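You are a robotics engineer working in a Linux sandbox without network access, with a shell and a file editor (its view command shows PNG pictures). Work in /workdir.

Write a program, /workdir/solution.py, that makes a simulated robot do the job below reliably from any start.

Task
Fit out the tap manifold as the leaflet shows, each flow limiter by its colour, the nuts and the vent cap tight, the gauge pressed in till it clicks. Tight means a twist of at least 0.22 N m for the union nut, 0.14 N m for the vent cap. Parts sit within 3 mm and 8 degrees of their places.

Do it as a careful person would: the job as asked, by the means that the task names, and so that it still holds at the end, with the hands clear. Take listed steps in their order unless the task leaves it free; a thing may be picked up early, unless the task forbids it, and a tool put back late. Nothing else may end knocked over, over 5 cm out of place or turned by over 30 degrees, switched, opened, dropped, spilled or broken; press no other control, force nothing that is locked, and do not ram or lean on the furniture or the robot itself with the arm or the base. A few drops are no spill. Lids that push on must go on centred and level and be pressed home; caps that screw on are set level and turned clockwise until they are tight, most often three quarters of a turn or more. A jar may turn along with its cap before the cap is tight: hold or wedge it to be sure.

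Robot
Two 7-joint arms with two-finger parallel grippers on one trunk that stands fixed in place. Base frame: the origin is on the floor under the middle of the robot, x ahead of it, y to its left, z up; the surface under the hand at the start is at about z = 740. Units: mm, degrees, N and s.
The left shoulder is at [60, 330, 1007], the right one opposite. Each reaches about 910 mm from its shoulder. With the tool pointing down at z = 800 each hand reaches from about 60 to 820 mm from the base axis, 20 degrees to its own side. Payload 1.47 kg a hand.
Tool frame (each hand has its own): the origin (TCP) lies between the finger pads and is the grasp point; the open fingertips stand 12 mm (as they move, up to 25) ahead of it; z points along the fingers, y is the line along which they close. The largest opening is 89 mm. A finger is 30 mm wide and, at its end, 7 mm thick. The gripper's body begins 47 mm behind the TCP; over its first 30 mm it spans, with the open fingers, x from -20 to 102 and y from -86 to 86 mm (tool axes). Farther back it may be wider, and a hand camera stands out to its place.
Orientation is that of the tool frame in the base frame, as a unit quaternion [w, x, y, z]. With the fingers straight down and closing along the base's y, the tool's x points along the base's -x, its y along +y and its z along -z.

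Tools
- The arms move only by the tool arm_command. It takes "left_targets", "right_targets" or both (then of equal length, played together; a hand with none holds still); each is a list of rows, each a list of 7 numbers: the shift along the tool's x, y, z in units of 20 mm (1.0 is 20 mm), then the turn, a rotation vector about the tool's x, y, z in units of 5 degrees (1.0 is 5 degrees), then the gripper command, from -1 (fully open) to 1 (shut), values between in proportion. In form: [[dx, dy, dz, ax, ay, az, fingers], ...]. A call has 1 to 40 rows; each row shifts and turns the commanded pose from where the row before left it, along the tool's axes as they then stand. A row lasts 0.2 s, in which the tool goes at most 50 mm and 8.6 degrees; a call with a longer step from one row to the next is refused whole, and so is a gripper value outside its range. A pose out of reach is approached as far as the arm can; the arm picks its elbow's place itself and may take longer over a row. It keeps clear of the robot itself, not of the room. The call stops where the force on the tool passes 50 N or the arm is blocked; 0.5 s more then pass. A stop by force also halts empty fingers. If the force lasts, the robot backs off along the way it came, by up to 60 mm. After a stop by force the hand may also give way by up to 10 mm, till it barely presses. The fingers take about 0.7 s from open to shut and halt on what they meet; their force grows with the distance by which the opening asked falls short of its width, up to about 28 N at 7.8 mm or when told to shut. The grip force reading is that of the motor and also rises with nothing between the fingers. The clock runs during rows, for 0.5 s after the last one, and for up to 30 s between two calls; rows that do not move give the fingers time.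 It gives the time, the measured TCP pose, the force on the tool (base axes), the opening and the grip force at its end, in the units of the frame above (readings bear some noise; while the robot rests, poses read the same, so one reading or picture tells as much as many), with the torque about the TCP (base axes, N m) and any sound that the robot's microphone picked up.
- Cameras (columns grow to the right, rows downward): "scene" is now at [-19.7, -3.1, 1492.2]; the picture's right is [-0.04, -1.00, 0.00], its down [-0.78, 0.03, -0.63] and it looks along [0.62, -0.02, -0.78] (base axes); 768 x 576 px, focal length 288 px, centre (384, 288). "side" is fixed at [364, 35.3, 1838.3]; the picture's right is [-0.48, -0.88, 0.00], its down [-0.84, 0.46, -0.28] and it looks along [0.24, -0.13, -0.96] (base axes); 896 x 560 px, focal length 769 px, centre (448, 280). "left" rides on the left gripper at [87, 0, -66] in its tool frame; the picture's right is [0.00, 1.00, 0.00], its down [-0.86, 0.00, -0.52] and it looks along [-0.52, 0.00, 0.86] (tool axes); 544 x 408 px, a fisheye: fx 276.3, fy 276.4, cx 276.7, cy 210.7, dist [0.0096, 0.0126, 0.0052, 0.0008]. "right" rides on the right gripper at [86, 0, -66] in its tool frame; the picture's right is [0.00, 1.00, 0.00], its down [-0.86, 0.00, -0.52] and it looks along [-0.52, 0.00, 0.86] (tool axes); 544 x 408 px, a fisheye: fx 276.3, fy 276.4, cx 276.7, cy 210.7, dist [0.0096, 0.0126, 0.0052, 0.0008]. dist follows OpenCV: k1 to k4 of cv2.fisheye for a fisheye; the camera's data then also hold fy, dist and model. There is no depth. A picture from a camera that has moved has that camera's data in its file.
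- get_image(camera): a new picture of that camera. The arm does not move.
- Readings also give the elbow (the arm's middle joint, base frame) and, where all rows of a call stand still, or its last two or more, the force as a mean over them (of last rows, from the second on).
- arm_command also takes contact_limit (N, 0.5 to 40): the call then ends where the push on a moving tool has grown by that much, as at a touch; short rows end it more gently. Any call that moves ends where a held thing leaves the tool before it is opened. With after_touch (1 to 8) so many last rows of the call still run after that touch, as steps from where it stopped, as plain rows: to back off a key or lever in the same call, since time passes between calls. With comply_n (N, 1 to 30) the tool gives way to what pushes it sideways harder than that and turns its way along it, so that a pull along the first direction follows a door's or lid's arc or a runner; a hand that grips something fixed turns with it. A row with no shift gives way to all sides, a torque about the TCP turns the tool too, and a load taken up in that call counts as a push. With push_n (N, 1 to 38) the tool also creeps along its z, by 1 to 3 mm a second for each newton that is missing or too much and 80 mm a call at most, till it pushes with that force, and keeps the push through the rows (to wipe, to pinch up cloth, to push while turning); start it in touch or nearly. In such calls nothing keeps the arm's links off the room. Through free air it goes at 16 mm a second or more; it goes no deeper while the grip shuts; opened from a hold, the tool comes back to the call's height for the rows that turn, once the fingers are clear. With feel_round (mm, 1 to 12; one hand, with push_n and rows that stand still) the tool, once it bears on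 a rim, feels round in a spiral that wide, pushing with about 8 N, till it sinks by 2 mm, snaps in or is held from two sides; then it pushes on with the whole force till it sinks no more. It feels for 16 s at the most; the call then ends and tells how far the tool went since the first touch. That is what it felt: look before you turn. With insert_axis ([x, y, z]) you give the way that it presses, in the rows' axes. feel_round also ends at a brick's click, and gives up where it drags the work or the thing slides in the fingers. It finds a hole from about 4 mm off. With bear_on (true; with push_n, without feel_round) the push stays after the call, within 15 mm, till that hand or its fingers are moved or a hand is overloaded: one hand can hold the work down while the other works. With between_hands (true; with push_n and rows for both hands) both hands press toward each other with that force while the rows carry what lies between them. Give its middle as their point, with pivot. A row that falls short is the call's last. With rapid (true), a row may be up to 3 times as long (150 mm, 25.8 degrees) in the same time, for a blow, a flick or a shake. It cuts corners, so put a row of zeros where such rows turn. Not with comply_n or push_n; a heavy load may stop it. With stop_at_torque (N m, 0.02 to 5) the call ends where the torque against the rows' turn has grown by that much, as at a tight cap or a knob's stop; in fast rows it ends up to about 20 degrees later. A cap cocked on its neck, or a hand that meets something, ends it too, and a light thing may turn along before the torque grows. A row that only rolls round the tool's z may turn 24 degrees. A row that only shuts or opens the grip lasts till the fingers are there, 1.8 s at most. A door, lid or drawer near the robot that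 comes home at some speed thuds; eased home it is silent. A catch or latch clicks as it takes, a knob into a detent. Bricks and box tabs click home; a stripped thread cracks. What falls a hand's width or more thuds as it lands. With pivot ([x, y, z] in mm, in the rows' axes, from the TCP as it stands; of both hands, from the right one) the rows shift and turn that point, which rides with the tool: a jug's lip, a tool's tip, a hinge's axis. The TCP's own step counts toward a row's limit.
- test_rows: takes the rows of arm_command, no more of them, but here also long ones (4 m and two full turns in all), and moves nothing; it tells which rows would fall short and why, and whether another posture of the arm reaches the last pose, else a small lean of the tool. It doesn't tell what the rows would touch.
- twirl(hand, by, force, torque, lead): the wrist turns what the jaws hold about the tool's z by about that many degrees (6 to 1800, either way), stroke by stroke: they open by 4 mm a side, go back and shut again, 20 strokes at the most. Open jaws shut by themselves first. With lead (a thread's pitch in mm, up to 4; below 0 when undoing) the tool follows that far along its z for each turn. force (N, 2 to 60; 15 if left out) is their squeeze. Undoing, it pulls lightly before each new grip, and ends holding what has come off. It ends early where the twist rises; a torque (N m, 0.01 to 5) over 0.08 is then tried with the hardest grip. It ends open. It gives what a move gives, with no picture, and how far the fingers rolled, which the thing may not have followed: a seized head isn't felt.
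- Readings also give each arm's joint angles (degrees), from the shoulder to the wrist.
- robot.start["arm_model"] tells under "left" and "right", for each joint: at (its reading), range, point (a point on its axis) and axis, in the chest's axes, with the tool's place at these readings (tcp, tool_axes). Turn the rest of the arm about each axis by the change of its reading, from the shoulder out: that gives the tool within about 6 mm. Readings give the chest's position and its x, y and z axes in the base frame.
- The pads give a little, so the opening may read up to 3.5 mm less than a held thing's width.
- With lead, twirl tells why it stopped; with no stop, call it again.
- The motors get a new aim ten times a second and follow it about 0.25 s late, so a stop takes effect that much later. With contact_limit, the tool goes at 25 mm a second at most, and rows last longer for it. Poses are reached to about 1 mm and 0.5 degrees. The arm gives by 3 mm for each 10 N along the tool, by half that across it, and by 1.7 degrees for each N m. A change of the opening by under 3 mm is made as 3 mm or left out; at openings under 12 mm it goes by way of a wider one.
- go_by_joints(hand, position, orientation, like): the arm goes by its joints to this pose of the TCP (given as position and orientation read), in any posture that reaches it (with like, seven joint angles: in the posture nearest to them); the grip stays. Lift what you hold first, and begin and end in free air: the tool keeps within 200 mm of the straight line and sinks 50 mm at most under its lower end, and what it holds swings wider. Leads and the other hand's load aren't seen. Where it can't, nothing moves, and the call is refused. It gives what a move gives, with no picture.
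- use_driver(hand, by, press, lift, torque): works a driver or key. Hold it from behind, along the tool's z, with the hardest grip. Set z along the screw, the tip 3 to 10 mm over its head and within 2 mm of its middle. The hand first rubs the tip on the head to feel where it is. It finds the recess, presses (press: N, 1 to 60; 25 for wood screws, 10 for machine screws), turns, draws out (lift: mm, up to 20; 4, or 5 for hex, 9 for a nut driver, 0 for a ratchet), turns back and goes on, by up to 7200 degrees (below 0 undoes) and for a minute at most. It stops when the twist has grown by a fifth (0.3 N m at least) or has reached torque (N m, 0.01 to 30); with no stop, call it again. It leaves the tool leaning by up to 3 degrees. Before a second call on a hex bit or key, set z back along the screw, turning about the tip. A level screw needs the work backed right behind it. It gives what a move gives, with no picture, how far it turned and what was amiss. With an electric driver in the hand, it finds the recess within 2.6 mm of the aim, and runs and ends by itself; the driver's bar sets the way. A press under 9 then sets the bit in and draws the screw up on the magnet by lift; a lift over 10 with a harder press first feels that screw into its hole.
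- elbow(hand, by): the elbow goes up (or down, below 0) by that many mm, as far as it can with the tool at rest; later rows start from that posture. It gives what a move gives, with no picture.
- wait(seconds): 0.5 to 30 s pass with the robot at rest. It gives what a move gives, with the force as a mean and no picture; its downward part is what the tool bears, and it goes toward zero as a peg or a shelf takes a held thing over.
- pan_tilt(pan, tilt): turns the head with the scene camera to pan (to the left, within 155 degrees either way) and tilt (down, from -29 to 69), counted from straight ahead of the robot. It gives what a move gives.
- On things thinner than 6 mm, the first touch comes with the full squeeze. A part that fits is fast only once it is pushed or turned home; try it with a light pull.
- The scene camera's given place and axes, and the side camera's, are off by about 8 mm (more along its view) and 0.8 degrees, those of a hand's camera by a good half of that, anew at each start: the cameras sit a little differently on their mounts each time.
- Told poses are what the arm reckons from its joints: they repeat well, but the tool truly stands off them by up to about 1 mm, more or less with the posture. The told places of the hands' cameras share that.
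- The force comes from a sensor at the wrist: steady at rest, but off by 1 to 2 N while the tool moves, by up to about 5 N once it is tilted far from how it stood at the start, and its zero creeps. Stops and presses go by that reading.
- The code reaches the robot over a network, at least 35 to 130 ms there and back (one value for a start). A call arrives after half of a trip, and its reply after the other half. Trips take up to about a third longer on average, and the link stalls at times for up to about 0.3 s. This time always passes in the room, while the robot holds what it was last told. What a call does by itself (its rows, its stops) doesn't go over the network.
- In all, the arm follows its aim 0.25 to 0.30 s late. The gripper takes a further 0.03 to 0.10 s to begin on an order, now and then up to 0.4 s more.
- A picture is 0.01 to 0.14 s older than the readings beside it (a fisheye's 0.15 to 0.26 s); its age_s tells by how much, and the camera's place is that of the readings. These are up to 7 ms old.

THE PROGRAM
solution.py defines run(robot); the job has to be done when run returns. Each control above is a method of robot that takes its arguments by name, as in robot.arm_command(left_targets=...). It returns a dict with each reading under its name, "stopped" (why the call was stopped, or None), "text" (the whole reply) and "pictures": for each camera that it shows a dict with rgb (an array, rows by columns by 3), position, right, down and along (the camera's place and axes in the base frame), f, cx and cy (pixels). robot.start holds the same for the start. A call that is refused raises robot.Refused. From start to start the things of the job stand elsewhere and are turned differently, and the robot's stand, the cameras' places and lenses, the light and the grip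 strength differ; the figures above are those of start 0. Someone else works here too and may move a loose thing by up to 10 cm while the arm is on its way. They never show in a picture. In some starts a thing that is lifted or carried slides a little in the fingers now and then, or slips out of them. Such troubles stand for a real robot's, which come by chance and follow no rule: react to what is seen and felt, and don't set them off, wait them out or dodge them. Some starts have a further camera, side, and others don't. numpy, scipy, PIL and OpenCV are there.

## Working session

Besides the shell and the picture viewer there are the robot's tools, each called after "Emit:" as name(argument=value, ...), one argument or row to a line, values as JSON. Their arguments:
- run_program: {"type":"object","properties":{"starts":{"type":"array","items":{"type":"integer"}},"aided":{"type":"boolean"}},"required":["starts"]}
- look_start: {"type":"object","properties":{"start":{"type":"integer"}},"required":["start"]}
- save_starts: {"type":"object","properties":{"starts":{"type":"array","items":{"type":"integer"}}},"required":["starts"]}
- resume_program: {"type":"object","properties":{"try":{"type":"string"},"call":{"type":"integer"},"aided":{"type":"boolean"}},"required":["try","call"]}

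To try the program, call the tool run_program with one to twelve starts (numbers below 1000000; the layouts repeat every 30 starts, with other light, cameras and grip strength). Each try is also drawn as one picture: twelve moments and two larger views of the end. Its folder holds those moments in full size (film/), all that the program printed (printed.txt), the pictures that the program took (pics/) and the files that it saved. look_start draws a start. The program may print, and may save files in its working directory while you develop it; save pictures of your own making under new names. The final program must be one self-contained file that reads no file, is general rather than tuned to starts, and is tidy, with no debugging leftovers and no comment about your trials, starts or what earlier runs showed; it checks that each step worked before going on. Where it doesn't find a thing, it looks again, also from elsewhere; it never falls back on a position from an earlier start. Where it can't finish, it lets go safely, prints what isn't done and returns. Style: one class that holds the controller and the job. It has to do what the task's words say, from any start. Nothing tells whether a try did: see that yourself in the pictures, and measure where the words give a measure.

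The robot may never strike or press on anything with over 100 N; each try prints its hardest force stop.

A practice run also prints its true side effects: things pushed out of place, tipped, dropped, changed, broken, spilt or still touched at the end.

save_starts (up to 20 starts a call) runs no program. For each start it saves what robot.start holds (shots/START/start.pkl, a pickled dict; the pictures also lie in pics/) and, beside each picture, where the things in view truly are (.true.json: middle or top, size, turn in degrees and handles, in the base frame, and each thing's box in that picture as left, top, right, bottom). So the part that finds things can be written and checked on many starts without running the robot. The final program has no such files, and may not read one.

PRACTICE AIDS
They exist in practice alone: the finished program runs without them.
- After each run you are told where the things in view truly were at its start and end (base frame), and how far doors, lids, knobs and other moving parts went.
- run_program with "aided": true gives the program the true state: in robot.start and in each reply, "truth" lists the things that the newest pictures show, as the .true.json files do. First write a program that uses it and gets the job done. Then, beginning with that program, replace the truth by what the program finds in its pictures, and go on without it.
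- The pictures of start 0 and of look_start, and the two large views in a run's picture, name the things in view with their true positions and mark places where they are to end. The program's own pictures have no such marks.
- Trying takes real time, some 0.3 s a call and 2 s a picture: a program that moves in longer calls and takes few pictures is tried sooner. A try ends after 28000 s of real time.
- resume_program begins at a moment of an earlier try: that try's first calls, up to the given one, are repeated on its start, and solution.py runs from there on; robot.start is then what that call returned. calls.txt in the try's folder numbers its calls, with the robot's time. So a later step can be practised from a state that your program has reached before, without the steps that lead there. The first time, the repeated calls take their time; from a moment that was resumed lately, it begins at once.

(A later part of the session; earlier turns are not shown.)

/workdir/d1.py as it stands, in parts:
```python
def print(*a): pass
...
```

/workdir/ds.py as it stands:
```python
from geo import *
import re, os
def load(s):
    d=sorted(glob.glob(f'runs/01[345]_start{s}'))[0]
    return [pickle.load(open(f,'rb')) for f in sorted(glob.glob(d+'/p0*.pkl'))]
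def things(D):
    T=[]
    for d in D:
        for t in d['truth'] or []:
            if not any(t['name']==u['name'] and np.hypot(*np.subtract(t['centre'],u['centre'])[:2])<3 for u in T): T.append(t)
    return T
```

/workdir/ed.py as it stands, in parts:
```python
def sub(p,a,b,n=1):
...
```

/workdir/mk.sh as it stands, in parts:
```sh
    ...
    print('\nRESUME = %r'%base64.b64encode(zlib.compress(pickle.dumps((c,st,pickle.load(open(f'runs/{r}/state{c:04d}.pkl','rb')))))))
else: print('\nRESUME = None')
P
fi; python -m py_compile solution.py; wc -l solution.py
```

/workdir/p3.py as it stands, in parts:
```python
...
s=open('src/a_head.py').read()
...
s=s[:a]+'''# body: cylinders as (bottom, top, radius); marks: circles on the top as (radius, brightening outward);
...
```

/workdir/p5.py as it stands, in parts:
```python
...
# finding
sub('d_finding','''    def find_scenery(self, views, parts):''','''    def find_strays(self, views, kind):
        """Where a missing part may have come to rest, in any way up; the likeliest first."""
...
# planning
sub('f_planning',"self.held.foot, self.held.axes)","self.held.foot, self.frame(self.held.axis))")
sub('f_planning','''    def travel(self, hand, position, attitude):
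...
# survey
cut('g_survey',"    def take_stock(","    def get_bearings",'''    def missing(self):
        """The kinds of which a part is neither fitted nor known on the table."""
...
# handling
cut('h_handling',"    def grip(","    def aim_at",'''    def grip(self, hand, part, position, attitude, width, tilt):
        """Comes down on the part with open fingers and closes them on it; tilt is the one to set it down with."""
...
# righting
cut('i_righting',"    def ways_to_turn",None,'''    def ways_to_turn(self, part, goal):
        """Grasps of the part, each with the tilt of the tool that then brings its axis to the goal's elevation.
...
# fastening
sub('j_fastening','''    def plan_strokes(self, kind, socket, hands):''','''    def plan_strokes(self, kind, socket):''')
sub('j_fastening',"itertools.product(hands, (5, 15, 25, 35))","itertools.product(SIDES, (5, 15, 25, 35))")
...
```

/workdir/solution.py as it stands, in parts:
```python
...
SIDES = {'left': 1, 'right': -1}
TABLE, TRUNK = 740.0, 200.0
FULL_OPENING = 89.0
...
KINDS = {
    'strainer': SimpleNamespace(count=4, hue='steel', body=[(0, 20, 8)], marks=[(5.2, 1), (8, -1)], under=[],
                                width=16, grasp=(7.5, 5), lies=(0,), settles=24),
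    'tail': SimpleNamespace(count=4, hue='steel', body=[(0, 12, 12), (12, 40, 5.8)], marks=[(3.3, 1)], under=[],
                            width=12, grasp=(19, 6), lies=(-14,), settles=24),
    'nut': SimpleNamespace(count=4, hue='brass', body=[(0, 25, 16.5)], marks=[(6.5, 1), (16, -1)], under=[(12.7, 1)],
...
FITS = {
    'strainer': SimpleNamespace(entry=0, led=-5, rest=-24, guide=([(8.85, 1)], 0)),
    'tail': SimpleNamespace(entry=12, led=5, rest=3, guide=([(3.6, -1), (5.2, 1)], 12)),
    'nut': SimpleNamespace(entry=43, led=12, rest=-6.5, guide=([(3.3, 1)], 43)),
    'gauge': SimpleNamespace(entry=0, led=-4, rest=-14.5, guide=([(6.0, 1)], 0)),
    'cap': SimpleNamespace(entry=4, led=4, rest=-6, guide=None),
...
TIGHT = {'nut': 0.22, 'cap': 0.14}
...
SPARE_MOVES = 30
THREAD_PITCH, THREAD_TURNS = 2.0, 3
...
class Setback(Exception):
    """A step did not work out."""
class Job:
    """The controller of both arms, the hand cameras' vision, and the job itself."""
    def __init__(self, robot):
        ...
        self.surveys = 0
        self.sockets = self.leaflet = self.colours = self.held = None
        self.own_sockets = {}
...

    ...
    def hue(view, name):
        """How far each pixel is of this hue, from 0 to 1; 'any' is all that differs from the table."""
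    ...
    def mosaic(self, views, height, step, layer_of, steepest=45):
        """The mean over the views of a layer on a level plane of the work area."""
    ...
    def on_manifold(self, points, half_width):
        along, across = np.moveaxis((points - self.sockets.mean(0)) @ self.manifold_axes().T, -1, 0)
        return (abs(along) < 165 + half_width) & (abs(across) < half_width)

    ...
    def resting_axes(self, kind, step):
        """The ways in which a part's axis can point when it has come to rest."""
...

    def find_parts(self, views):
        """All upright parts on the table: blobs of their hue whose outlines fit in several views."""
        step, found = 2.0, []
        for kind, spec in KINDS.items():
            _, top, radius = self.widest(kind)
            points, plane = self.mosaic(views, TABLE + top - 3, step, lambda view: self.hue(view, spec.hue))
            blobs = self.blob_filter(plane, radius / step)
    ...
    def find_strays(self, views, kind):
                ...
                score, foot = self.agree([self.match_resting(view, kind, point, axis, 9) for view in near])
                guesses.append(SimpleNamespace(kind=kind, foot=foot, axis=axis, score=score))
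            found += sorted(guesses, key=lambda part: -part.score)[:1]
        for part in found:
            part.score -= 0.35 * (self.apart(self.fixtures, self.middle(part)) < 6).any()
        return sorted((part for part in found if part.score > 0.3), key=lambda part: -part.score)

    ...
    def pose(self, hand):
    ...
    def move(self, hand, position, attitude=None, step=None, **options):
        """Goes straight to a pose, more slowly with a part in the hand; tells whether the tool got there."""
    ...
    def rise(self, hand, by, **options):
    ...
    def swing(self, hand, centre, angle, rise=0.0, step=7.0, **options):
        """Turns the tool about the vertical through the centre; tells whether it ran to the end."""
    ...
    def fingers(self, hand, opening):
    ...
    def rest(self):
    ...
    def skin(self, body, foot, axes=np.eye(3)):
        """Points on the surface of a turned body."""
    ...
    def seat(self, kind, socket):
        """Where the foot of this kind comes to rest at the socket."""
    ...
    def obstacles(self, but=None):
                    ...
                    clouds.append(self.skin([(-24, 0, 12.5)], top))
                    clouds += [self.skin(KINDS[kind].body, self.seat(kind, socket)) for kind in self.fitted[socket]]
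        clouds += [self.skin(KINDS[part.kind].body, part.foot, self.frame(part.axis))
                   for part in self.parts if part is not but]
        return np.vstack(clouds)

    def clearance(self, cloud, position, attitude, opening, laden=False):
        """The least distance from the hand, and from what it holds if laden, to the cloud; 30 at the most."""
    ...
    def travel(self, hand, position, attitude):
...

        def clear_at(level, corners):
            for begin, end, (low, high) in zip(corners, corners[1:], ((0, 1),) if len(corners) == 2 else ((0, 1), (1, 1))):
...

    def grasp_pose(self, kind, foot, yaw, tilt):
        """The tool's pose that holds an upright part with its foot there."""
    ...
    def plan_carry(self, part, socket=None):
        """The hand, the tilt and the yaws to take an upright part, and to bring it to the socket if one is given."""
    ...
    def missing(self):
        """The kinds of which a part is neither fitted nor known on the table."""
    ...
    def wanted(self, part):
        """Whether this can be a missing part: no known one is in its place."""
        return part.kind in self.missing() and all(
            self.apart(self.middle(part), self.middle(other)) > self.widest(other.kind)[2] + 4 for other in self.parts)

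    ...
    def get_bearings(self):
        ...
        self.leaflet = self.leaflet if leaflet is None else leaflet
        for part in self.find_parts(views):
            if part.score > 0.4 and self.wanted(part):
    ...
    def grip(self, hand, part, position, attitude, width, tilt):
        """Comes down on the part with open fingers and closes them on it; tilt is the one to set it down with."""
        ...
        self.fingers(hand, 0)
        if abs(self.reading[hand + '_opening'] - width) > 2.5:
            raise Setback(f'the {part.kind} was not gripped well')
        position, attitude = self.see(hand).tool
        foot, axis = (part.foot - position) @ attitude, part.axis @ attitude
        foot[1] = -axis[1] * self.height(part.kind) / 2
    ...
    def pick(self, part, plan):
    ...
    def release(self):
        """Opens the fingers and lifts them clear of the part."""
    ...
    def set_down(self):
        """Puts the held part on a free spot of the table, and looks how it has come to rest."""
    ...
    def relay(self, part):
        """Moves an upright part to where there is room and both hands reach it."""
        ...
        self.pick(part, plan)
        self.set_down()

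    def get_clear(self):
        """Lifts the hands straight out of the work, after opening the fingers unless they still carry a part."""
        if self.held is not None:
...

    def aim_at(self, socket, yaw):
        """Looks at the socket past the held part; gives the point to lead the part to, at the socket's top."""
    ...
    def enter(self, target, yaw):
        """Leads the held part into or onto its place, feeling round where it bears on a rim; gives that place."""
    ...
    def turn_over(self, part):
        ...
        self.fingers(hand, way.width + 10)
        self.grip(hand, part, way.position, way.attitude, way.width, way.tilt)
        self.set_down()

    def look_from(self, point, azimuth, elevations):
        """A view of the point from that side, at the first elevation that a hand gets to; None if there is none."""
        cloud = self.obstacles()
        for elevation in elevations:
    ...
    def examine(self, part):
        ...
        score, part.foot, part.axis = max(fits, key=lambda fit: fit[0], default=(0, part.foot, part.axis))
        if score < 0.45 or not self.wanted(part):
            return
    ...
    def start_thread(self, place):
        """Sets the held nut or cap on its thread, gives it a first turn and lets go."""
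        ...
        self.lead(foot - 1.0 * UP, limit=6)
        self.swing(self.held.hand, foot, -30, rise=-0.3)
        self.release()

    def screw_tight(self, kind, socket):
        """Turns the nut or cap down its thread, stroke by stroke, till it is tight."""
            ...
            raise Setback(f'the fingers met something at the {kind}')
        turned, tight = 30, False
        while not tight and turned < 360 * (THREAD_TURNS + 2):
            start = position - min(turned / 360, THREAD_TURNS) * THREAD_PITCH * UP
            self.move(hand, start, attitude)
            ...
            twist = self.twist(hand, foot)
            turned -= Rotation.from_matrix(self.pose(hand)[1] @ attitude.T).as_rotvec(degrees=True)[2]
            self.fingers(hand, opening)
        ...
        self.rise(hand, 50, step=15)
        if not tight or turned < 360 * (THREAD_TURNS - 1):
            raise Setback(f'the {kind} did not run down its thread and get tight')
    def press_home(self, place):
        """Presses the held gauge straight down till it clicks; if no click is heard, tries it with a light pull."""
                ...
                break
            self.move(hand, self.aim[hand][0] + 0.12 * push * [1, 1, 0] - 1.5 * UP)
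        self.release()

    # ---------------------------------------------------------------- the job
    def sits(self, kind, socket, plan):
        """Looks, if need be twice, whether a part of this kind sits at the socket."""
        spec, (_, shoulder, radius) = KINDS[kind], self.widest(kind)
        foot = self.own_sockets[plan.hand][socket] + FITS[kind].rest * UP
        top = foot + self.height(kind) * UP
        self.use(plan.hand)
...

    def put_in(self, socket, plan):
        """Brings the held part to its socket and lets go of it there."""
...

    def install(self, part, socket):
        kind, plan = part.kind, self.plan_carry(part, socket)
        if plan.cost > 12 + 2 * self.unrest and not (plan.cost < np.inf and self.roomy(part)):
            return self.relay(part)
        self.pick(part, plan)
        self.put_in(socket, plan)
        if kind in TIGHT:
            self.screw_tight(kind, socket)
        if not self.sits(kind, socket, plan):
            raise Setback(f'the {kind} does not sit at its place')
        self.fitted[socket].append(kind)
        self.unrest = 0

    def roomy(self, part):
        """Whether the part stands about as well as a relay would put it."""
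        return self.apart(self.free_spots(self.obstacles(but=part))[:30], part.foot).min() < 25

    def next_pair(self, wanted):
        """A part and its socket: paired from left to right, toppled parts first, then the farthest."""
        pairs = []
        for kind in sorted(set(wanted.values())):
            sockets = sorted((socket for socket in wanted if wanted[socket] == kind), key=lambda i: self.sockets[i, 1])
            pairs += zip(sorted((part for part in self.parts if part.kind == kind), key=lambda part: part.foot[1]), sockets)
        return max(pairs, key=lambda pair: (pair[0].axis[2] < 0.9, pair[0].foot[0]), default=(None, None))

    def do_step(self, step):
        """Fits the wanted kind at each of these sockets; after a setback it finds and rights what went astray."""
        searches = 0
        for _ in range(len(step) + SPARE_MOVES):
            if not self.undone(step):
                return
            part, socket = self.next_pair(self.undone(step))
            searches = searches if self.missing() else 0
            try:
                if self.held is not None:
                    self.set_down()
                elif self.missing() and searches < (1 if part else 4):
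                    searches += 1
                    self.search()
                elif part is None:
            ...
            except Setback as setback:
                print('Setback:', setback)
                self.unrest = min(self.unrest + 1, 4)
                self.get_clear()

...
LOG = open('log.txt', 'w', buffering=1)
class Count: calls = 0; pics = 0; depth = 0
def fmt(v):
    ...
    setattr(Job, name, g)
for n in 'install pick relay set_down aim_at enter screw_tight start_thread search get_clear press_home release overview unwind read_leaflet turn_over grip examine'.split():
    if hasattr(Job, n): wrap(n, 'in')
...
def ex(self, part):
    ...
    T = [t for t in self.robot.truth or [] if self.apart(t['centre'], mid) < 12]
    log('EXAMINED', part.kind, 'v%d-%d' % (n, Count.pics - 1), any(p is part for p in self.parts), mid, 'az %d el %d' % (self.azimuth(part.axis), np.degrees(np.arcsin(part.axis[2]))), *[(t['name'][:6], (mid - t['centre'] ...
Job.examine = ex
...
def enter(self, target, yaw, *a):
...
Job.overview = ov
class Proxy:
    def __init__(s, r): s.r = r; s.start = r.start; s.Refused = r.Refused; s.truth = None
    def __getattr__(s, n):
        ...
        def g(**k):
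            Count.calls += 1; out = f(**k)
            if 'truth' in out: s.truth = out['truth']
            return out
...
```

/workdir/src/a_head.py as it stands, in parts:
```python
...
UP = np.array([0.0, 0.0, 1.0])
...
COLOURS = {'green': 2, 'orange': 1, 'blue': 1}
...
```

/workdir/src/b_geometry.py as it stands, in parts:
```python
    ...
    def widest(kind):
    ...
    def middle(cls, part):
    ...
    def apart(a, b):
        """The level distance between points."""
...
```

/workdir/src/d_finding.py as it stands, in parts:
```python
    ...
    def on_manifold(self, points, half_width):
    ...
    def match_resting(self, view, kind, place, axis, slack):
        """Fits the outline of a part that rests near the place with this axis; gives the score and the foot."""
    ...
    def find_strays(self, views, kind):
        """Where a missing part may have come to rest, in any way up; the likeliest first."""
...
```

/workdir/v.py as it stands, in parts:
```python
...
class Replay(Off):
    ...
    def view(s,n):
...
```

View /workdir/tmp/s.png

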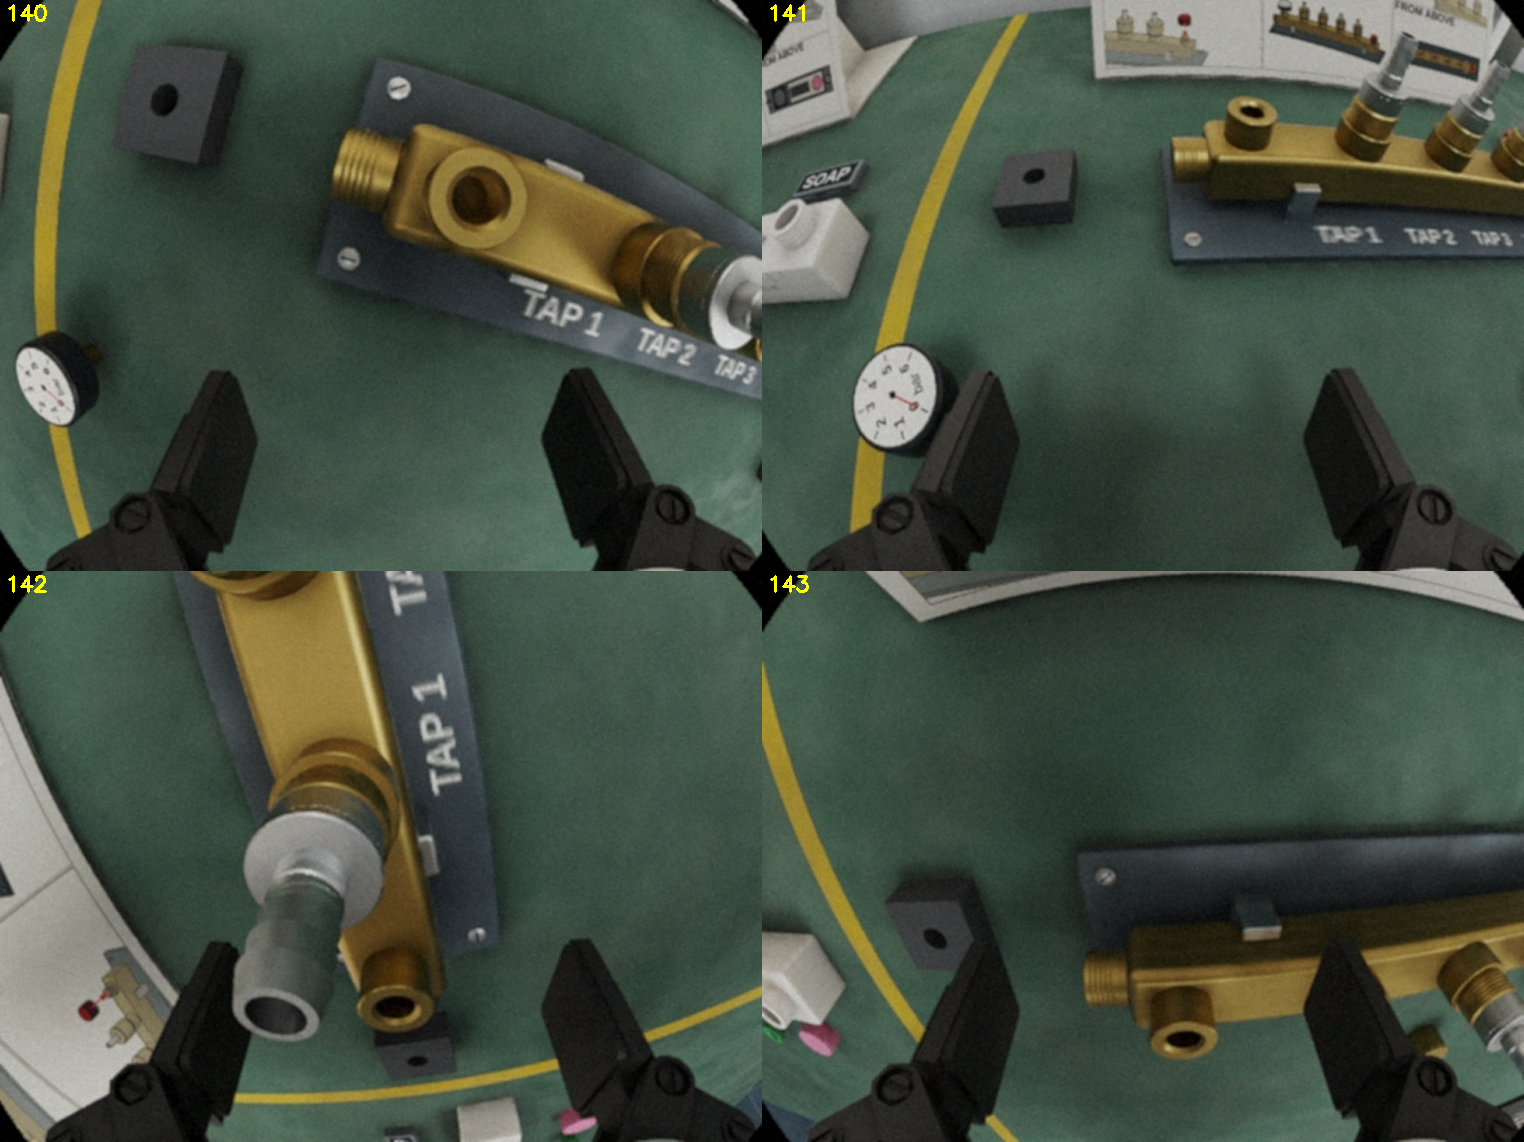

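```bash
cd /workdir; sed -n '/^#885 /,/^#925 /p' runs/024_start10/log.txt | cut -c1-230; grep "circles" runs/024_start10/log.txt | tail -12; grep -c . runs/024_start10/log.txt
```

```text
#532     circles v107 [686.1 207.1 827. ] -> 0.49 [-0.5  0.7  0. ]
#558     circles v111 [686.2 141.1 827. ] -> 0.50 [-0.6  0.7  0. ]
#586     circles v115 [685.9   9.7 858. ] -> 0.85 [-0.4 -0.5  0. ]
#816     circles v171 [685.9  75.7 858. ] -> 0.85 [-0.7 -0.5  0. ]
#918     circles v177 [686.5   9.1 858. ] -> 0.87 [-1.   0.3  0. ]
#974     circles v184 [686.5   9.1 858. ] -> 0.86 [-1.3  0.6  0. ]
#1444     circles v287 [686.5   9.1 858. ] -> 0.85 [-1.1  0.5  0. ]
#1696     circles v334 [685.9   9.7 858. ] -> 0.85 [-0.6  0.3  0. ]
#1754     circles v341 [685.9   9.7 858. ] -> 0.85 [-0.4  0.2  0. ]
#1803     circles v348 [685.9   9.7 858. ] -> 0.86 [-0.4  0.3  0. ]
#1849     circles v355 [686.5   9.1 858. ] -> 0.85 [-0.9  0.3  0. ]
#1907     circles v362 [685.9   9.7 858. ] -> 0.85 [-0.1  0.4  0. ]
613
```

```bash
cd /workdir; grep -h "find_strays" runs/024*/log.txt | sed 's/kind=//g; s/axis=//g; s/foot=//g' | cut -c1-700; grep -B8 "not gripped well" runs/024_start17/log.txt | head -12 | cut -c1-200
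```

```text
#408   find_strays L24 blue -> ({blue [423.2  72.2 740. ] [0. 0. 1.] score=0.88})
#684   find_strays L24 nut -> ({nut [ 582.8 -138.5  740. ] [0. 0. 1.] score=0.78} {nut [538.7  71.2 740. ] [0. 0. 1.] score=0.77} {nut [591.3 -56.7 740. ] [0. 0. 1.] score=0.76} {nut [676.  293.6 760.5] [1. 0. 0.] score=0.40})
#801   find_strays L24 nut -> ({nut [ 583.2 -138.7  740. ] [0. 0. 1.] score=0.78} {nut [538.6  71.1 740. ] [0. 0. 1.] score=0.50} {nut [591.4 -56.3 740. ] [0. 0. 1.] score=0.47})
#1103   find_strays L24 nut -> ({nut [ 664.  -124.6  756.5] [0. 1. 0.] score=0.82} {nut [524.9 -78.4 740. ] [0. 0. 1.] score=0.76} {nut [689.1 287.7 760.5] [0. 1. 0.] score=0.36})
#1266   find_strays L24 nut -> ({nut [ 664.3 -125.   756.5] [0. 1. 0.] score=0.83} {nut [525.1 -78.5 740. ] [0. 0. 1.] score=0.76} {nut [700.7 293.6 760.5] [-1.  0.  0.] score=0.40})
#1375   find_strays L24 nut -> ({nut [ 664.7 -124.4  756.5] [0. 1. 0.] score=0.85} {nut [524.8 -78.3 740. ] [0. 0. 1.] score=0.77})
#1540   find_strays L24 nut -> ({nut [519.  -83.7 740. ] [0. 0. 1.] score=0.75} {nut [471.1  -0.5 740. ] [0. 0. 1.] score=0.71} {nut [687.7 288.3 760.5] [0. 1. 0.] score=0.39})
#643   find_strays L24 nut -> ({nut [ 599.3 -214.6  740. ] [0. 0. 1.] score=0.76} {nut [ 541.  -350.4  740. ] [0. 0. 1.] score=0.47} {nut [684.8  87.9 760.5] [0. 1. 0.] score=0.39})
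#656   find_strays L24 nut -> ({nut [ 574.8 -224.7  740. ] [0. 0. 1.] score=0.80} {nut [ 512.3 -271.5  740. ] [0. 0. 1.] score=0.79})
#891   find_strays L24 nut -> ()
#973   find_strays L24 nut -> ()
#1055   find_strays L24 nut -> ()
#251   find_strays L24 strainer -> L13
#160   sits strainer 1 {cost=0.00 hand=left tilt=15 yaw=-4.25 goal_yaw=-23.43} -> True
#160 install {kind=strainer foot=[591.  229.5 740. ] axis=[0. 0. 1.] score=0.79} 2
#160   plan_carry {kind=strainer foot=[591.  229.5 740. ] axis=[0. 0. 1.] score=0.79} 2 -> {cost=0.00 hand=left tilt=15 yaw=-10.73 goal_yaw=-28.31}
#160   pick {kind=strainer foot=[591.  229.5 740. ] axis=[0. 0. 1.] score=0.79} {cost=0.00 hand=left tilt=15 yaw=-10.73 goal_yaw=-28.31}
#165     match_top v39 strainer [590.  230.2 740. ] 3 -> (0.95 [590.5 230.3 740. ])
#165     confirm {kind=strainer foot=[590.5 230.3 740. ] axis=[0. 0. 1.] score=0.79} {cost=0.00 hand=left tilt=15 yaw=-10.73 goal_yaw=-28.31} -> True
#165     grip left {kind=strainer foot=[590.5 230.3 740. ] axis=[0. 0. 1.] score=0.79} [589.2 230.6 775.5] R 16 15
#169       fingers left 0 -> None [589.1 230.8 775.7] e[-0.1  0.2  0.1] F[-0.1, 0.5, 0.4] T[-0.06, 0.0, -0.02] op0.0 
#169       SETBACK grip the strainer was not gripped well
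#169     SETBACK pick the strainer was not gripped well
#169   SETBACK install the strainer was not gripped well
```

```bash
cd /workdir; cat off.py ed.py; sed -n 1,30p t12.py; ls runs/024_start17 | head -20; sed -n '/^#3[12][0-9] /p' runs/024_start10/log.txt | cut -c1-200
```

```text
from ds import *
import time
ns={}
exec(''.join(open(f).read() for f in sorted(glob.glob('src/[a-y]_*.py'))),ns)
globals().update({k:v for k,v in ns.items() if not k.startswith('__')})
class Off(Job):
    def __init__(s):
        s.mounts={'left':np.zeros(7),'right':np.zeros(7)}
    def pose(s,h):
        q=s.reading[h+'_orientation']
        return np.array(s.reading[h+'_position']),Rot.from_quat([*q[1:],q[0]]).as_matrix()
    def views(s,D):
        out=[]
        for d in D:
            s.reading=d['last']; h=min(('left','right'),key=lambda h:np.linalg.norm(np.subtract(d['last'][h+'_position'],d['pic']['position'])))
            out.append(s.make_view(h,d['pic']))
        return out
def kind(t):
    n=t['name'].split()[0]; return {'mesh':'strainer','hose':'tail','union':'nut','vent':'cap','pressure':'gauge'}.get(n,n)
def sub(p,a,b,n=1):
    p='/workdir/src/'+p+'.py' if '/' not in p else p
    s=open(p).read(); assert s.count(a)>=1,('missing',p,a); assert n==0 or s.count(a)==n,('count',s.count(a),a)
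    open(p,'w').write(s.replace(a,b))
from t11 import *
np.set_printoptions(suppress=True,precision=2,linewidth=200)
runs=sys.argv[1:] or ['022_start2','022_start4']+['023_start%d'%i for i in range(11,16)]
for r in runs:
    j=Replay(r)
    for _,lab,k,ns,mid,ax,t in data([r]):
        vs=[j.view(n) for n in ns]; t0=time.time(); rows=[]
        for a in j.resting_axes(k,10):
            s,foot=j.match_resting(vs[0],k,mid,a,15)
            place=foot+a*j.height(k)/2
            ob=np.mean([j.match_resting(v,k,place,a,3)[0] for v in vs[1:]])
            rows.append((s,ob,j.match_ends(vs,k,foot,a),a,place))
        tot=lambda x:x[0]+0.5*x[1]+0.7*x[2]
        rows.sort(key=lambda x:-tot(x)); b=rows[0]
        alt=next(x for x in rows if x[3]@b[3]<0.8 and not (k=='green' and x[3]@b[3]<-0.8))
        f=lambda x:'%.2f(%.2f %.2f %.2f) az%4d el%3d'%(tot(x),*x[:3],j.azimuth(x[3]),np.degrees(np.arcsin(x[3][2])))
        print(r[4:],k,lab,f(b),'| alt',f(alt),'| exp az %d'%j.azimuth(ax) if lab!='drop' else '',(b[4]-t['centre']).round(1) if t else '',t and t['yaw'],'%.1fs'%(time.time()-t0))
calls.txt
film
film.png
log.txt
pics
printed.txt
solution.py
start.pkl
state0126.pkl
state0136.pkl
state0160.pkl
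state0171.pkl
state0290.pkl
state0323.pkl
state0353.pkl
state0378.pkl
state0404.pkl
state0429.pkl
state0455.pkl
state0480.pkl
#312   sits green 4 {cost=0.00 hand=left tilt=15 yaw=-54.16 goal_yaw=-27.12} -> True
#312 install {kind=blue foot=[407.6  23.6 740. ] axis=[0. 0. 1.] score=0.88} 3
#312   plan_carry {kind=blue foot=[407.6  23.6 740. ] axis=[0. 0. 1.] score=0.88} 3 -> {cost=0.00 hand=left tilt=15 yaw=-41.41 goal_yaw=-22.14}
#312   pick {kind=blue foot=[407.6  23.6 740. ] axis=[0. 0. 1.] score=0.88} {cost=0.00 hand=left tilt=15 yaw=-41.41 goal_yaw=-22.14}
#317     match_top v63 blue [406.2  24.2 740. ] 3 -> (0.48 [406.4  24.2 740. ])
#317     confirm {kind=blue foot=[406.4  24.2 740. ] axis=[0. 0. 1.] score=0.88} {cost=0.00 hand=left tilt=15 yaw=-41.41 goal_yaw=-22.14} -> True
#317     grip left {kind=blue foot=[406.4  24.2 740. ] axis=[0. 0. 1.] score=0.88} [405.4  25.  774. ] R 16 15
#321       fingers left 0 -> None [405.4  24.9 773.6] e[-0.  -0.1 -0.3] F[0.2, 0.2, 0.8] T[-0.02, 0.03, 0.01] op15.7 
#323   aim_at 3 -22.14
#325     SETBACK aim_at the blue slipped in the fingers
#325   SETBACK install the blue slipped in the fingers
#325 get_clear
#327 search
#327   overview
```

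```bash
cd /workdir; cat > t15.py <<'E'
from v import *
import re
np.set_printoptions(suppress=True,precision=2,linewidth=200)
r=sys.argv[1]; call=int(sys.argv[2]); v0=int(sys.argv[3]); kinds=sys.argv[4:]
st=sorted(glob.glob(f'runs/{r}/state*.pkl')); j=Replay(r,[i for i,s in enumerate(st) if int(s[-8:-4])==call][0])
vs=[j.view(n) for n in range(v0,v0+24)]
for k in kinds:
    t=time.time(); c=j.find_strays(vs,k)
    print(k,'%.1fs'%(time.time()-t))
    for p in c:
        m=j.middle(p); known=[o.kind for o in j.parts if j.apart(j.middle(o),m)<j.widest(o.kind)[2]+4]
        if not known: print('   %.2f'%p.score,m,p.axis,'plate' if j.on_manifold(m,46) else '', 'fixture' if (j.apart(j.fixtures,m)<6).any() else '')
E
python t15.py 024_start17 171 40 strainer tail gauge cap green orange blue nut
```

```text
strainer 2.2s
   0.49 [654.5 -64.2 752. ] [0. 1. 0.] plate 
   0.47 [654.84   3.07 752.  ] [0. 1. 0.] plate 
   0.40 [652.67  64.11 752.  ] [0. 1. 0.] plate 
   0.36 [583.36 169.98 750.  ] [0. 0. 1.]  
   0.34 [654.37  62.08 752.  ] [-0.5   0.87  0.  ] plate 
   0.32 [652.42 -82.13 752.  ] [0. 1. 0.] plate 
tail 2.1s
   0.45 [653.65  -6.82 754.47] [-0.   -0.97 -0.24] plate 
   0.43 [655.03 -70.79 754.47] [ 0.    0.97 -0.24] plate 
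   0.34 [652.52  54.45 754.47] [-0.   -0.97 -0.24] plate 
gauge 5.3s
   0.32 [ 658.03 -227.87  765.  ] [-0. -0. -1.] plate 
cap 0.6s
green 0.7s
orange 1.3s
   0.32 [622.78 588.5  748.  ] [0. 1. 0.]  
blue 0.6s
nut 1.5s
```

```bash
cd /workdir; cat > t16.py <<'E'
from v import *
import re,collections
np.set_printoptions(suppress=True,precision=2,linewidth=200)
for r in sorted(glob.glob('runs/024*')+glob.glob('runs/020*')):
    r=r[5:]
    try: j=Replay(r)
    except Exception as e: continue
    if j.sockets is None: continue
    out=collections.defaultdict(list)
    for m in re.finditer(r'match_top v(\d+) (\w+) \[.*?\] 3 -> \((\S+) \[(.*?)\]',open(f'runs/{r}/log.txt').read()):
        k=m[2]; k2='lim' if k in COLOURS else k
        if len(out[k2])>=3: continue
        v=j.view(int(m[1])); foot=np.array(m[4].split(),float)
        out[k2].append(j.match_resting(v,k,foot,UP,5)[0])
    print(r,' '.join('%s %.2f'%(k,min(v)) for k,v in out.items()))
E
python t16.py
```

```text
020_start2 strainer 0.55 lim 0.90 tail 0.77 nut 0.66 gauge 0.67 cap 0.75
020_start3 strainer 0.46 lim 0.86 tail 0.79 nut 0.63 gauge 0.96 cap 0.64
020_start4 strainer 0.55 lim 0.89 tail 0.69 nut 0.67 gauge 0.93 cap 0.72
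020_start5 strainer 0.54 lim 0.91 tail 0.75 nut 0.65 gauge 0.56 cap 0.70
020_start6 strainer 0.57 lim 0.89 tail 0.87 nut 0.63 gauge 0.90 cap 0.74
020_start7 strainer 0.57 lim 0.86 tail 0.77 nut 0.64 gauge 0.95 cap 0.73
020_start8 strainer 0.52 lim 0.90 tail 0.72 nut 0.64 gauge 0.60 cap 0.74
020_start9 strainer 0.53 lim 0.90
024_start10 strainer 0.56 lim 0.88 tail 0.75 nut 0.64
024_start11 strainer 0.56 lim 0.90 tail 0.80 nut 0.66 gauge 0.94 cap 0.77
024_start12 strainer 0.54 lim 0.87 tail 0.79 nut 0.63 gauge 0.74 cap 0.71
024_start13 strainer 0.53 lim 0.90 tail 0.74 nut 0.64 gauge 0.86 cap 0.74
024_start14 strainer 0.60 lim 0.85 tail 0.95 nut 0.62
024_start15 strainer 0.53 lim 0.89
024_start16 strainer 0.58 lim 0.89 tail 0.68 nut 0.66
024_start17 strainer 0.56 lim 0.88 tail 0.74 nut 0.65 gauge 0.97 cap 0.75
```

```bash
cd /workdir; cat > p6.py <<'E'
from ed import *
def cut(p,a,b,new):
    p='/workdir/src/'+p+'.py'; s=open(p).read(); i=s.index(a); k=s.index(b,i) if b else len(s); open(p,'w').write(s[:i]+new+s[k:])
cut('f_planning','        def clear_at(level, corners):','    def grasp_pose','''        def clear(path):
            for leg, (begin, end) in enumerate(zip(path, path[1:])):
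                for share in np.linspace(0, 1, int(max(np.linalg.norm(end - begin) / 20, np.linalg.norm(turn) / 0.15)) + 2):
                    turned = axes @ cv2.Rodrigues(turn * (1 if leg else share))[0]
                    if self.clearance(cloud, begin + share * (end - begin), turned, opening, laden=True) < 9:
                        return False
            return True

        def go(point, turned, slack):
            if not self.move(hand, point, turned) and (
                    self.reading['stopped'] or np.linalg.norm(self.pose(hand)[0] - point) > slack):
                raise Setback(f'the {hand} hand did not get through')

        detour = (min(start[0], position[0], 600), (start[1] + position[1]) / 2)
        paths = [np.array([(*start[:2], max(start[2], level))] + [(*corner, level) for corner in corners])
                 for corners in ([position[:2]], [detour, position[:2]])
                 for level in np.arange(position[2], max(TABLE + 215, position[2] + 1, start[2] + 12), 12)]
        path = next(filter(clear, paths), paths[-1])
        if path[0, 2] > start[2] + 1:
            go(path[0], axes, 10)
        for corner in path[1:]:
            go(corner, attitude, 25)
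        if np.linalg.norm(self.aim[hand][0] - position) > 5:
            go(position, attitude, 0)

''')
sub('d_finding','return (abs(along) < 165 + half_width) & (abs(across) < half_width)','return (abs(along) < max(212, 165 + half_width)) & (abs(across) < half_width)')
sub('d_finding','''                guesses.append(SimpleNamespace(kind=kind, foot=foot, axis=axis, score=score))
''','''                guesses.append(SimpleNamespace(kind=kind, foot=foot, axis=axis, score=score))
''')
sub('d_finding','''        for part in found:
            part.score -= 0.35 * (self.apart(self.fixtures, self.middle(part)) < 6).any()
        return sorted((part for part in found if part.score > 0.3), key=lambda part: -part.score)''','''        found += [part for part in self.find_parts(views, [kind]) if part.score > 0.45]
        for part in found:
            part.score -= 0.35 * (self.apart(self.fixtures, self.middle(part)) < 6).any()
        return sorted((part for part in found if part.score > 0.3),
                      key=lambda part: 0.15 * self.on_manifold(part.foot, 46) - part.score)''')
sub('d_finding','def find_parts(self, views):','def find_parts(self, views, kinds):')
sub('d_finding','''        for kind, spec in KINDS.items():
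            _, top, radius = self.widest(kind)
            points, plane = self.mosaic(views, TABLE + top - 3, step, lambda view: self.hue(view, spec.hue))''','''        for kind in kinds:
            _, top, radius = self.widest(kind)
            points, plane = self.mosaic(views, TABLE + top - 3, step, lambda view: self.hue(view, KINDS[kind].hue))''')
sub('g_survey','self.find_parts(views):','self.find_parts(views, KINDS):')
sub('g_survey','''        """Whether this can be a missing part: no known one is in its place."""
        return part.kind in self.missing() and all(
            self.apart(self.middle(part), self.middle(other)) > self.widest(other.kind)[2] + 4 for other in self.parts)''','''        """Whether this can be a missing part: neither the manifold nor a known part is in its place."""
        middle = self.middle(part)
        return part.kind in self.missing() and not self.on_manifold(middle, 20) and all(
            self.apart(middle, self.middle(other)) > self.widest(other.kind)[2] + 4 for other in self.parts)''')
sub('i_righting','if score < 0.45 or not','if score < 0.4 or not')
sub('i_righting','''        self.grip(hand, part, way.position, way.attitude, way.width, way.tilt)
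''','''        self.grip(hand, part, way.position, way.attitude, way.width, way.tilt)
        if not self.rise(hand, 10, step=2, contact_limit=10):
            self.release()
            self.fixtures = np.vstack([self.fixtures, self.middle(part)])
            raise Setback(f'what looked like a {part.kind} does not lift')
''')
sub('h_handling','''        if abs(self.reading[hand + '_opening'] - width) > 2.5:
''','''        if abs(self.reading[hand + '_opening'] - width) > 2.5:
            if self.reading[hand + '_opening'] < 2:
                self.fixtures = np.vstack([self.fixtures, self.middle(part)])
''')
cut('h_handling','    def get_clear(self):','    def aim_at','''    def get_clear(self, setback):
        """Lifts the hands straight out of the work, after opening the fingers unless they still carry a part."""
        print('Setback:', setback)
        self.rest()
        if self.held is not None:
            self.held.width = self.reading[self.held.hand + '_opening']
            if self.held.width < 4:
                self.held = None
        try:
            for hand in sorted(set(SIDES) - self.parked):
                if self.held is None:
                    self.fingers(hand, min(self.reading[hand + '_opening'] + 14, FULL_OPENING))
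                if not self.rise(hand, 60, step=10, contact_limit=8) and self.held is not None and self.reading['stopped']:
                    self.release()
        except Setback as again:
            self.get_clear(again)

''')
sub('k_job','''                print('Setback:', setback)
                self.unrest = min(self.unrest + 1, 4)
                self.get_clear()''','''                self.unrest = min(self.unrest + 1, 4)
                self.get_clear(setback)''')
sub('k_job','''                print('Setback:', setback)
                self.get_clear()''','''                self.get_clear(setback)''')
cut('k_job','    def put_in(self, socket, plan):','    def roomy','''    def install(self, part, socket):
        """Brings an upright part to its socket and lets go of it there, or first to a better place on the table."""
        kind, plan = part.kind, self.plan_carry(part, socket)
        if plan.cost > 12 + 2 * self.unrest and not (plan.cost < np.inf and self.roomy(part)):
            return self.relay(part)
        self.pick(part, plan)
        target = self.aim_at(socket, plan.goal_yaw)
        self.placed = SimpleNamespace(kind=kind, socket=socket, plan=plan, tries=0, turned=0, clicked=False)
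        place = self.enter(target, plan.goal_yaw)
        if kind in TIGHT:
            self.start_thread(place)
        elif kind == 'gauge':
            self.press_home(place)
        else:
            self.release()

    def secure(self):
        """Checks the part that was last brought to a socket, makes it fast, and counts it as fitted."""
        placed, self.placed = self.placed, None
        kind, socket, plan = placed.kind, placed.socket, placed.plan
        if placed.tries < 3:
            placed.tries += 1
            self.placed = placed
        if self.placed is None or not self.sits(kind, socket, plan):
            self.placed = None
            raise Setback(f'the {kind} does not sit at its place')
        if kind in TIGHT:
            self.screw_tight(kind, socket)
        elif kind == 'gauge' and not placed.clicked:
            top = self.own_sockets[plan.hand][socket]
            gauge = SimpleNamespace(kind=kind, foot=top + (FITS[kind].rest + 3) * UP, axis=UP)
            self.fingers(plan.hand, KINDS[kind].width + 12)
            self.grip(plan.hand, gauge, *self.grasp_pose(kind, gauge.foot, plan.goal_yaw, plan.tilt),
                      KINDS[kind].width, plan.tilt)
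            self.press_home(top)
        self.fitted[socket].append(kind)
        self.placed, self.unrest = None, 0

''')
sub('k_job','''        placed, self.placed = self.placed, None
        kind, socket, plan = placed.kind, placed.socket, placed.plan
        if placed.tries < 3:
            placed.tries += 1
            self.placed = placed
        if self.placed is None or not self.sits(kind, socket, plan):''','''        kind, socket, plan = self.placed.kind, self.placed.socket, self.placed.plan
        self.placed.tries += 1
        if self.placed.tries > 3 or not self.sits(kind, socket, plan):''')
sub('k_job','not placed.clicked','not self.placed.clicked')
sub('k_job','''        foot = self.own_sockets[plan.hand][socket] + FITS[kind].rest * UP
''','''        foot = self.own_sockets[plan.hand][socket] + (FITS[kind].rest + 4 * (kind in TIGHT)) * UP
''')
sub('k_job','range(len(step) + SPARE_MOVES)','range(2 * len(step) + SPARE_MOVES)')
sub('k_job','''                    self.set_down()
                elif self.missing()''','''                    self.set_down()
                elif self.placed is not None:
                    self.secure()
                elif self.missing()''')
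sub('k_job','''            searches = searches if self.missing() else 0
''','''            searches = searches if self.missing() and self.placed is None else 0
''')
sub('a_head','self.colours = self.held = None','self.colours = self.held = self.placed = None')
sub('j_fastening','''        turned, tight = 30, False
        while not tight and turned < 360 * (THREAD_TURNS + 2):
            start = position - min(turned / 360, THREAD_TURNS)''','''        placed, tight = self.placed, False
        while not tight and placed.turned < 360 * (THREAD_TURNS + 1 + placed.tries):
            start = position - min(placed.turned / 360, THREAD_TURNS)''')
sub('j_fastening','            turned -= Rot','            placed.turned -= Rot')
sub('j_fastening','or turned < 360','or placed.turned < 360')
sub('j_fastening','''        self.swing(self.held.hand, foot, -30, rise=-0.3)
''','''        self.swing(self.held.hand, foot, -30, rise=-0.3)
        self.placed.turned = 30
''')
sub('j_fastening','''[1, 1, 0] - 1.5 * UP)
        self.release()''','''[1, 1, 0] - 1.5 * UP)
        self.placed.clicked = True
        self.release()''')
sub('f_planning','''                    clouds += [self.skin(KINDS[kind].body, self.seat(kind, socket)) for kind in self.fitted[socket]]
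''','''                    clouds += [self.skin(KINDS[kind].body, self.seat(kind, socket)) for kind in self.fitted[socket]]
            if self.placed is not None and self.held is None and self.placed.socket != but:
                clouds.append(self.skin(KINDS[self.placed.kind].body, self.seat(self.placed.kind, self.placed.socket) + 4 * UP))
''')
sub('z_dev',"'install pick","'install secure pick")
sub('z_dev',"log('EXAMINED', part.kind,","log('EXAMINED', part.kind,")
sub('z_dev','''            Count.calls += 1; out = f(**k)
''','''            if n == 'arm_command' and Count.drop is not None:
                rows = k.get('left_targets') or k['right_targets']
                if Count.drop < len(rows):
                    rows += [[0, 0, 0, 0, 0, 0, 1] for _ in range(Count.drop + 5 - len(rows))]
                    for row in rows[Count.drop:Count.drop + 2]: row[6] = 1 - 2 * (Count.width + 7) / 89
                    del rows[40:]; Count.drop = None; log('FORCED DROP')
                else: Count.drop -= len(rows) + 2; Count.drop = max(Count.drop, 0)
            Count.calls += 1; out = f(**k)
''')
sub('z_dev','class Count: calls = 0;','class Count: drop = None; dropped = []; calls = 0;')
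sub('z_dev','class Proxy:','''_aim = Job.aim_at
def aim(self, *a):
    k = self.held.kind; k = 'limiter' if k in COLOURS else k
    if k in DROPS and k not in Count.dropped:
        Count.dropped.append(k); Count.drop = int(np.random.default_rng(int(abs(self.pose(self.held.hand)[0][1]) * 10)).integers(3, 16)); Count.width = self.held.width
    try: return _aim(self, *a)
    finally: Count.drop = None
Job.aim_at = aim
class Proxy:''')
sub('/workdir/mk.sh',"else: print('\\nRESUME = None')","else: print('\\nRESUME = None')\nimport os; print('DROPS = %r' % os.environ.get('DROPS','').split())")
E
python p6.py && DROPS="tail gauge cap" ./mk.sh && tail -3 solution.py && python t15.py 024_start17 171 40 strainer tail
cat >> t16.py <<'E'
E
python - <<'E'
from v import *
j=Replay('024_start17')
for n,p in ((64,[653.4,-71.3,754]),(65,[654.5,-5.8,754]),(66,[653.8,60.5,754])):
    v=j.view(n)
    print([round(max(j.match_resting(v,k,np.array(p),a,15)[0] for a in j.resting_axes(k,10)),2) for k in ('strainer','tail')])
E
```

```text
1585 solution.py

RESUME = None
DROPS = ['tail', 'gauge', 'cap']
strainer 3.3s
   0.75 [583.03 170.19 750.  ] [0. 0. 1.]  
   0.36 [583.36 169.98 750.  ] [0. 0. 1.]  
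   0.49 [654.5 -64.2 752. ] [0. 1. 0.] plate 
   0.48 [654.82   4.72 750.  ] [0. 0. 1.] plate 
   0.47 [654.84   3.07 752.  ] [0. 1. 0.] plate 
   0.47 [653.63  68.27 750.  ] [0. 0. 1.] plate 
   0.46 [ 654.68 -129.28  750.  ] [0. 0. 1.] plate 
   0.40 [652.67  64.11 752.  ] [0. 1. 0.] plate 
   0.34 [654.37  62.08 752.  ] [-0.5   0.87  0.  ] plate 
   0.32 [652.42 -82.13 752.  ] [0. 1. 0.] plate 
tail 2.8s
   0.45 [653.65  -6.82 754.47] [-0.   -0.97 -0.24] plate 
   0.43 [655.03 -70.79 754.47] [ 0.    0.97 -0.24] plate 
   0.34 [652.52  54.45 754.47] [-0.   -0.97 -0.24] plate 
[0.38, 0.31]
[0.35, 0.28]
[0.3, 0.23]
```

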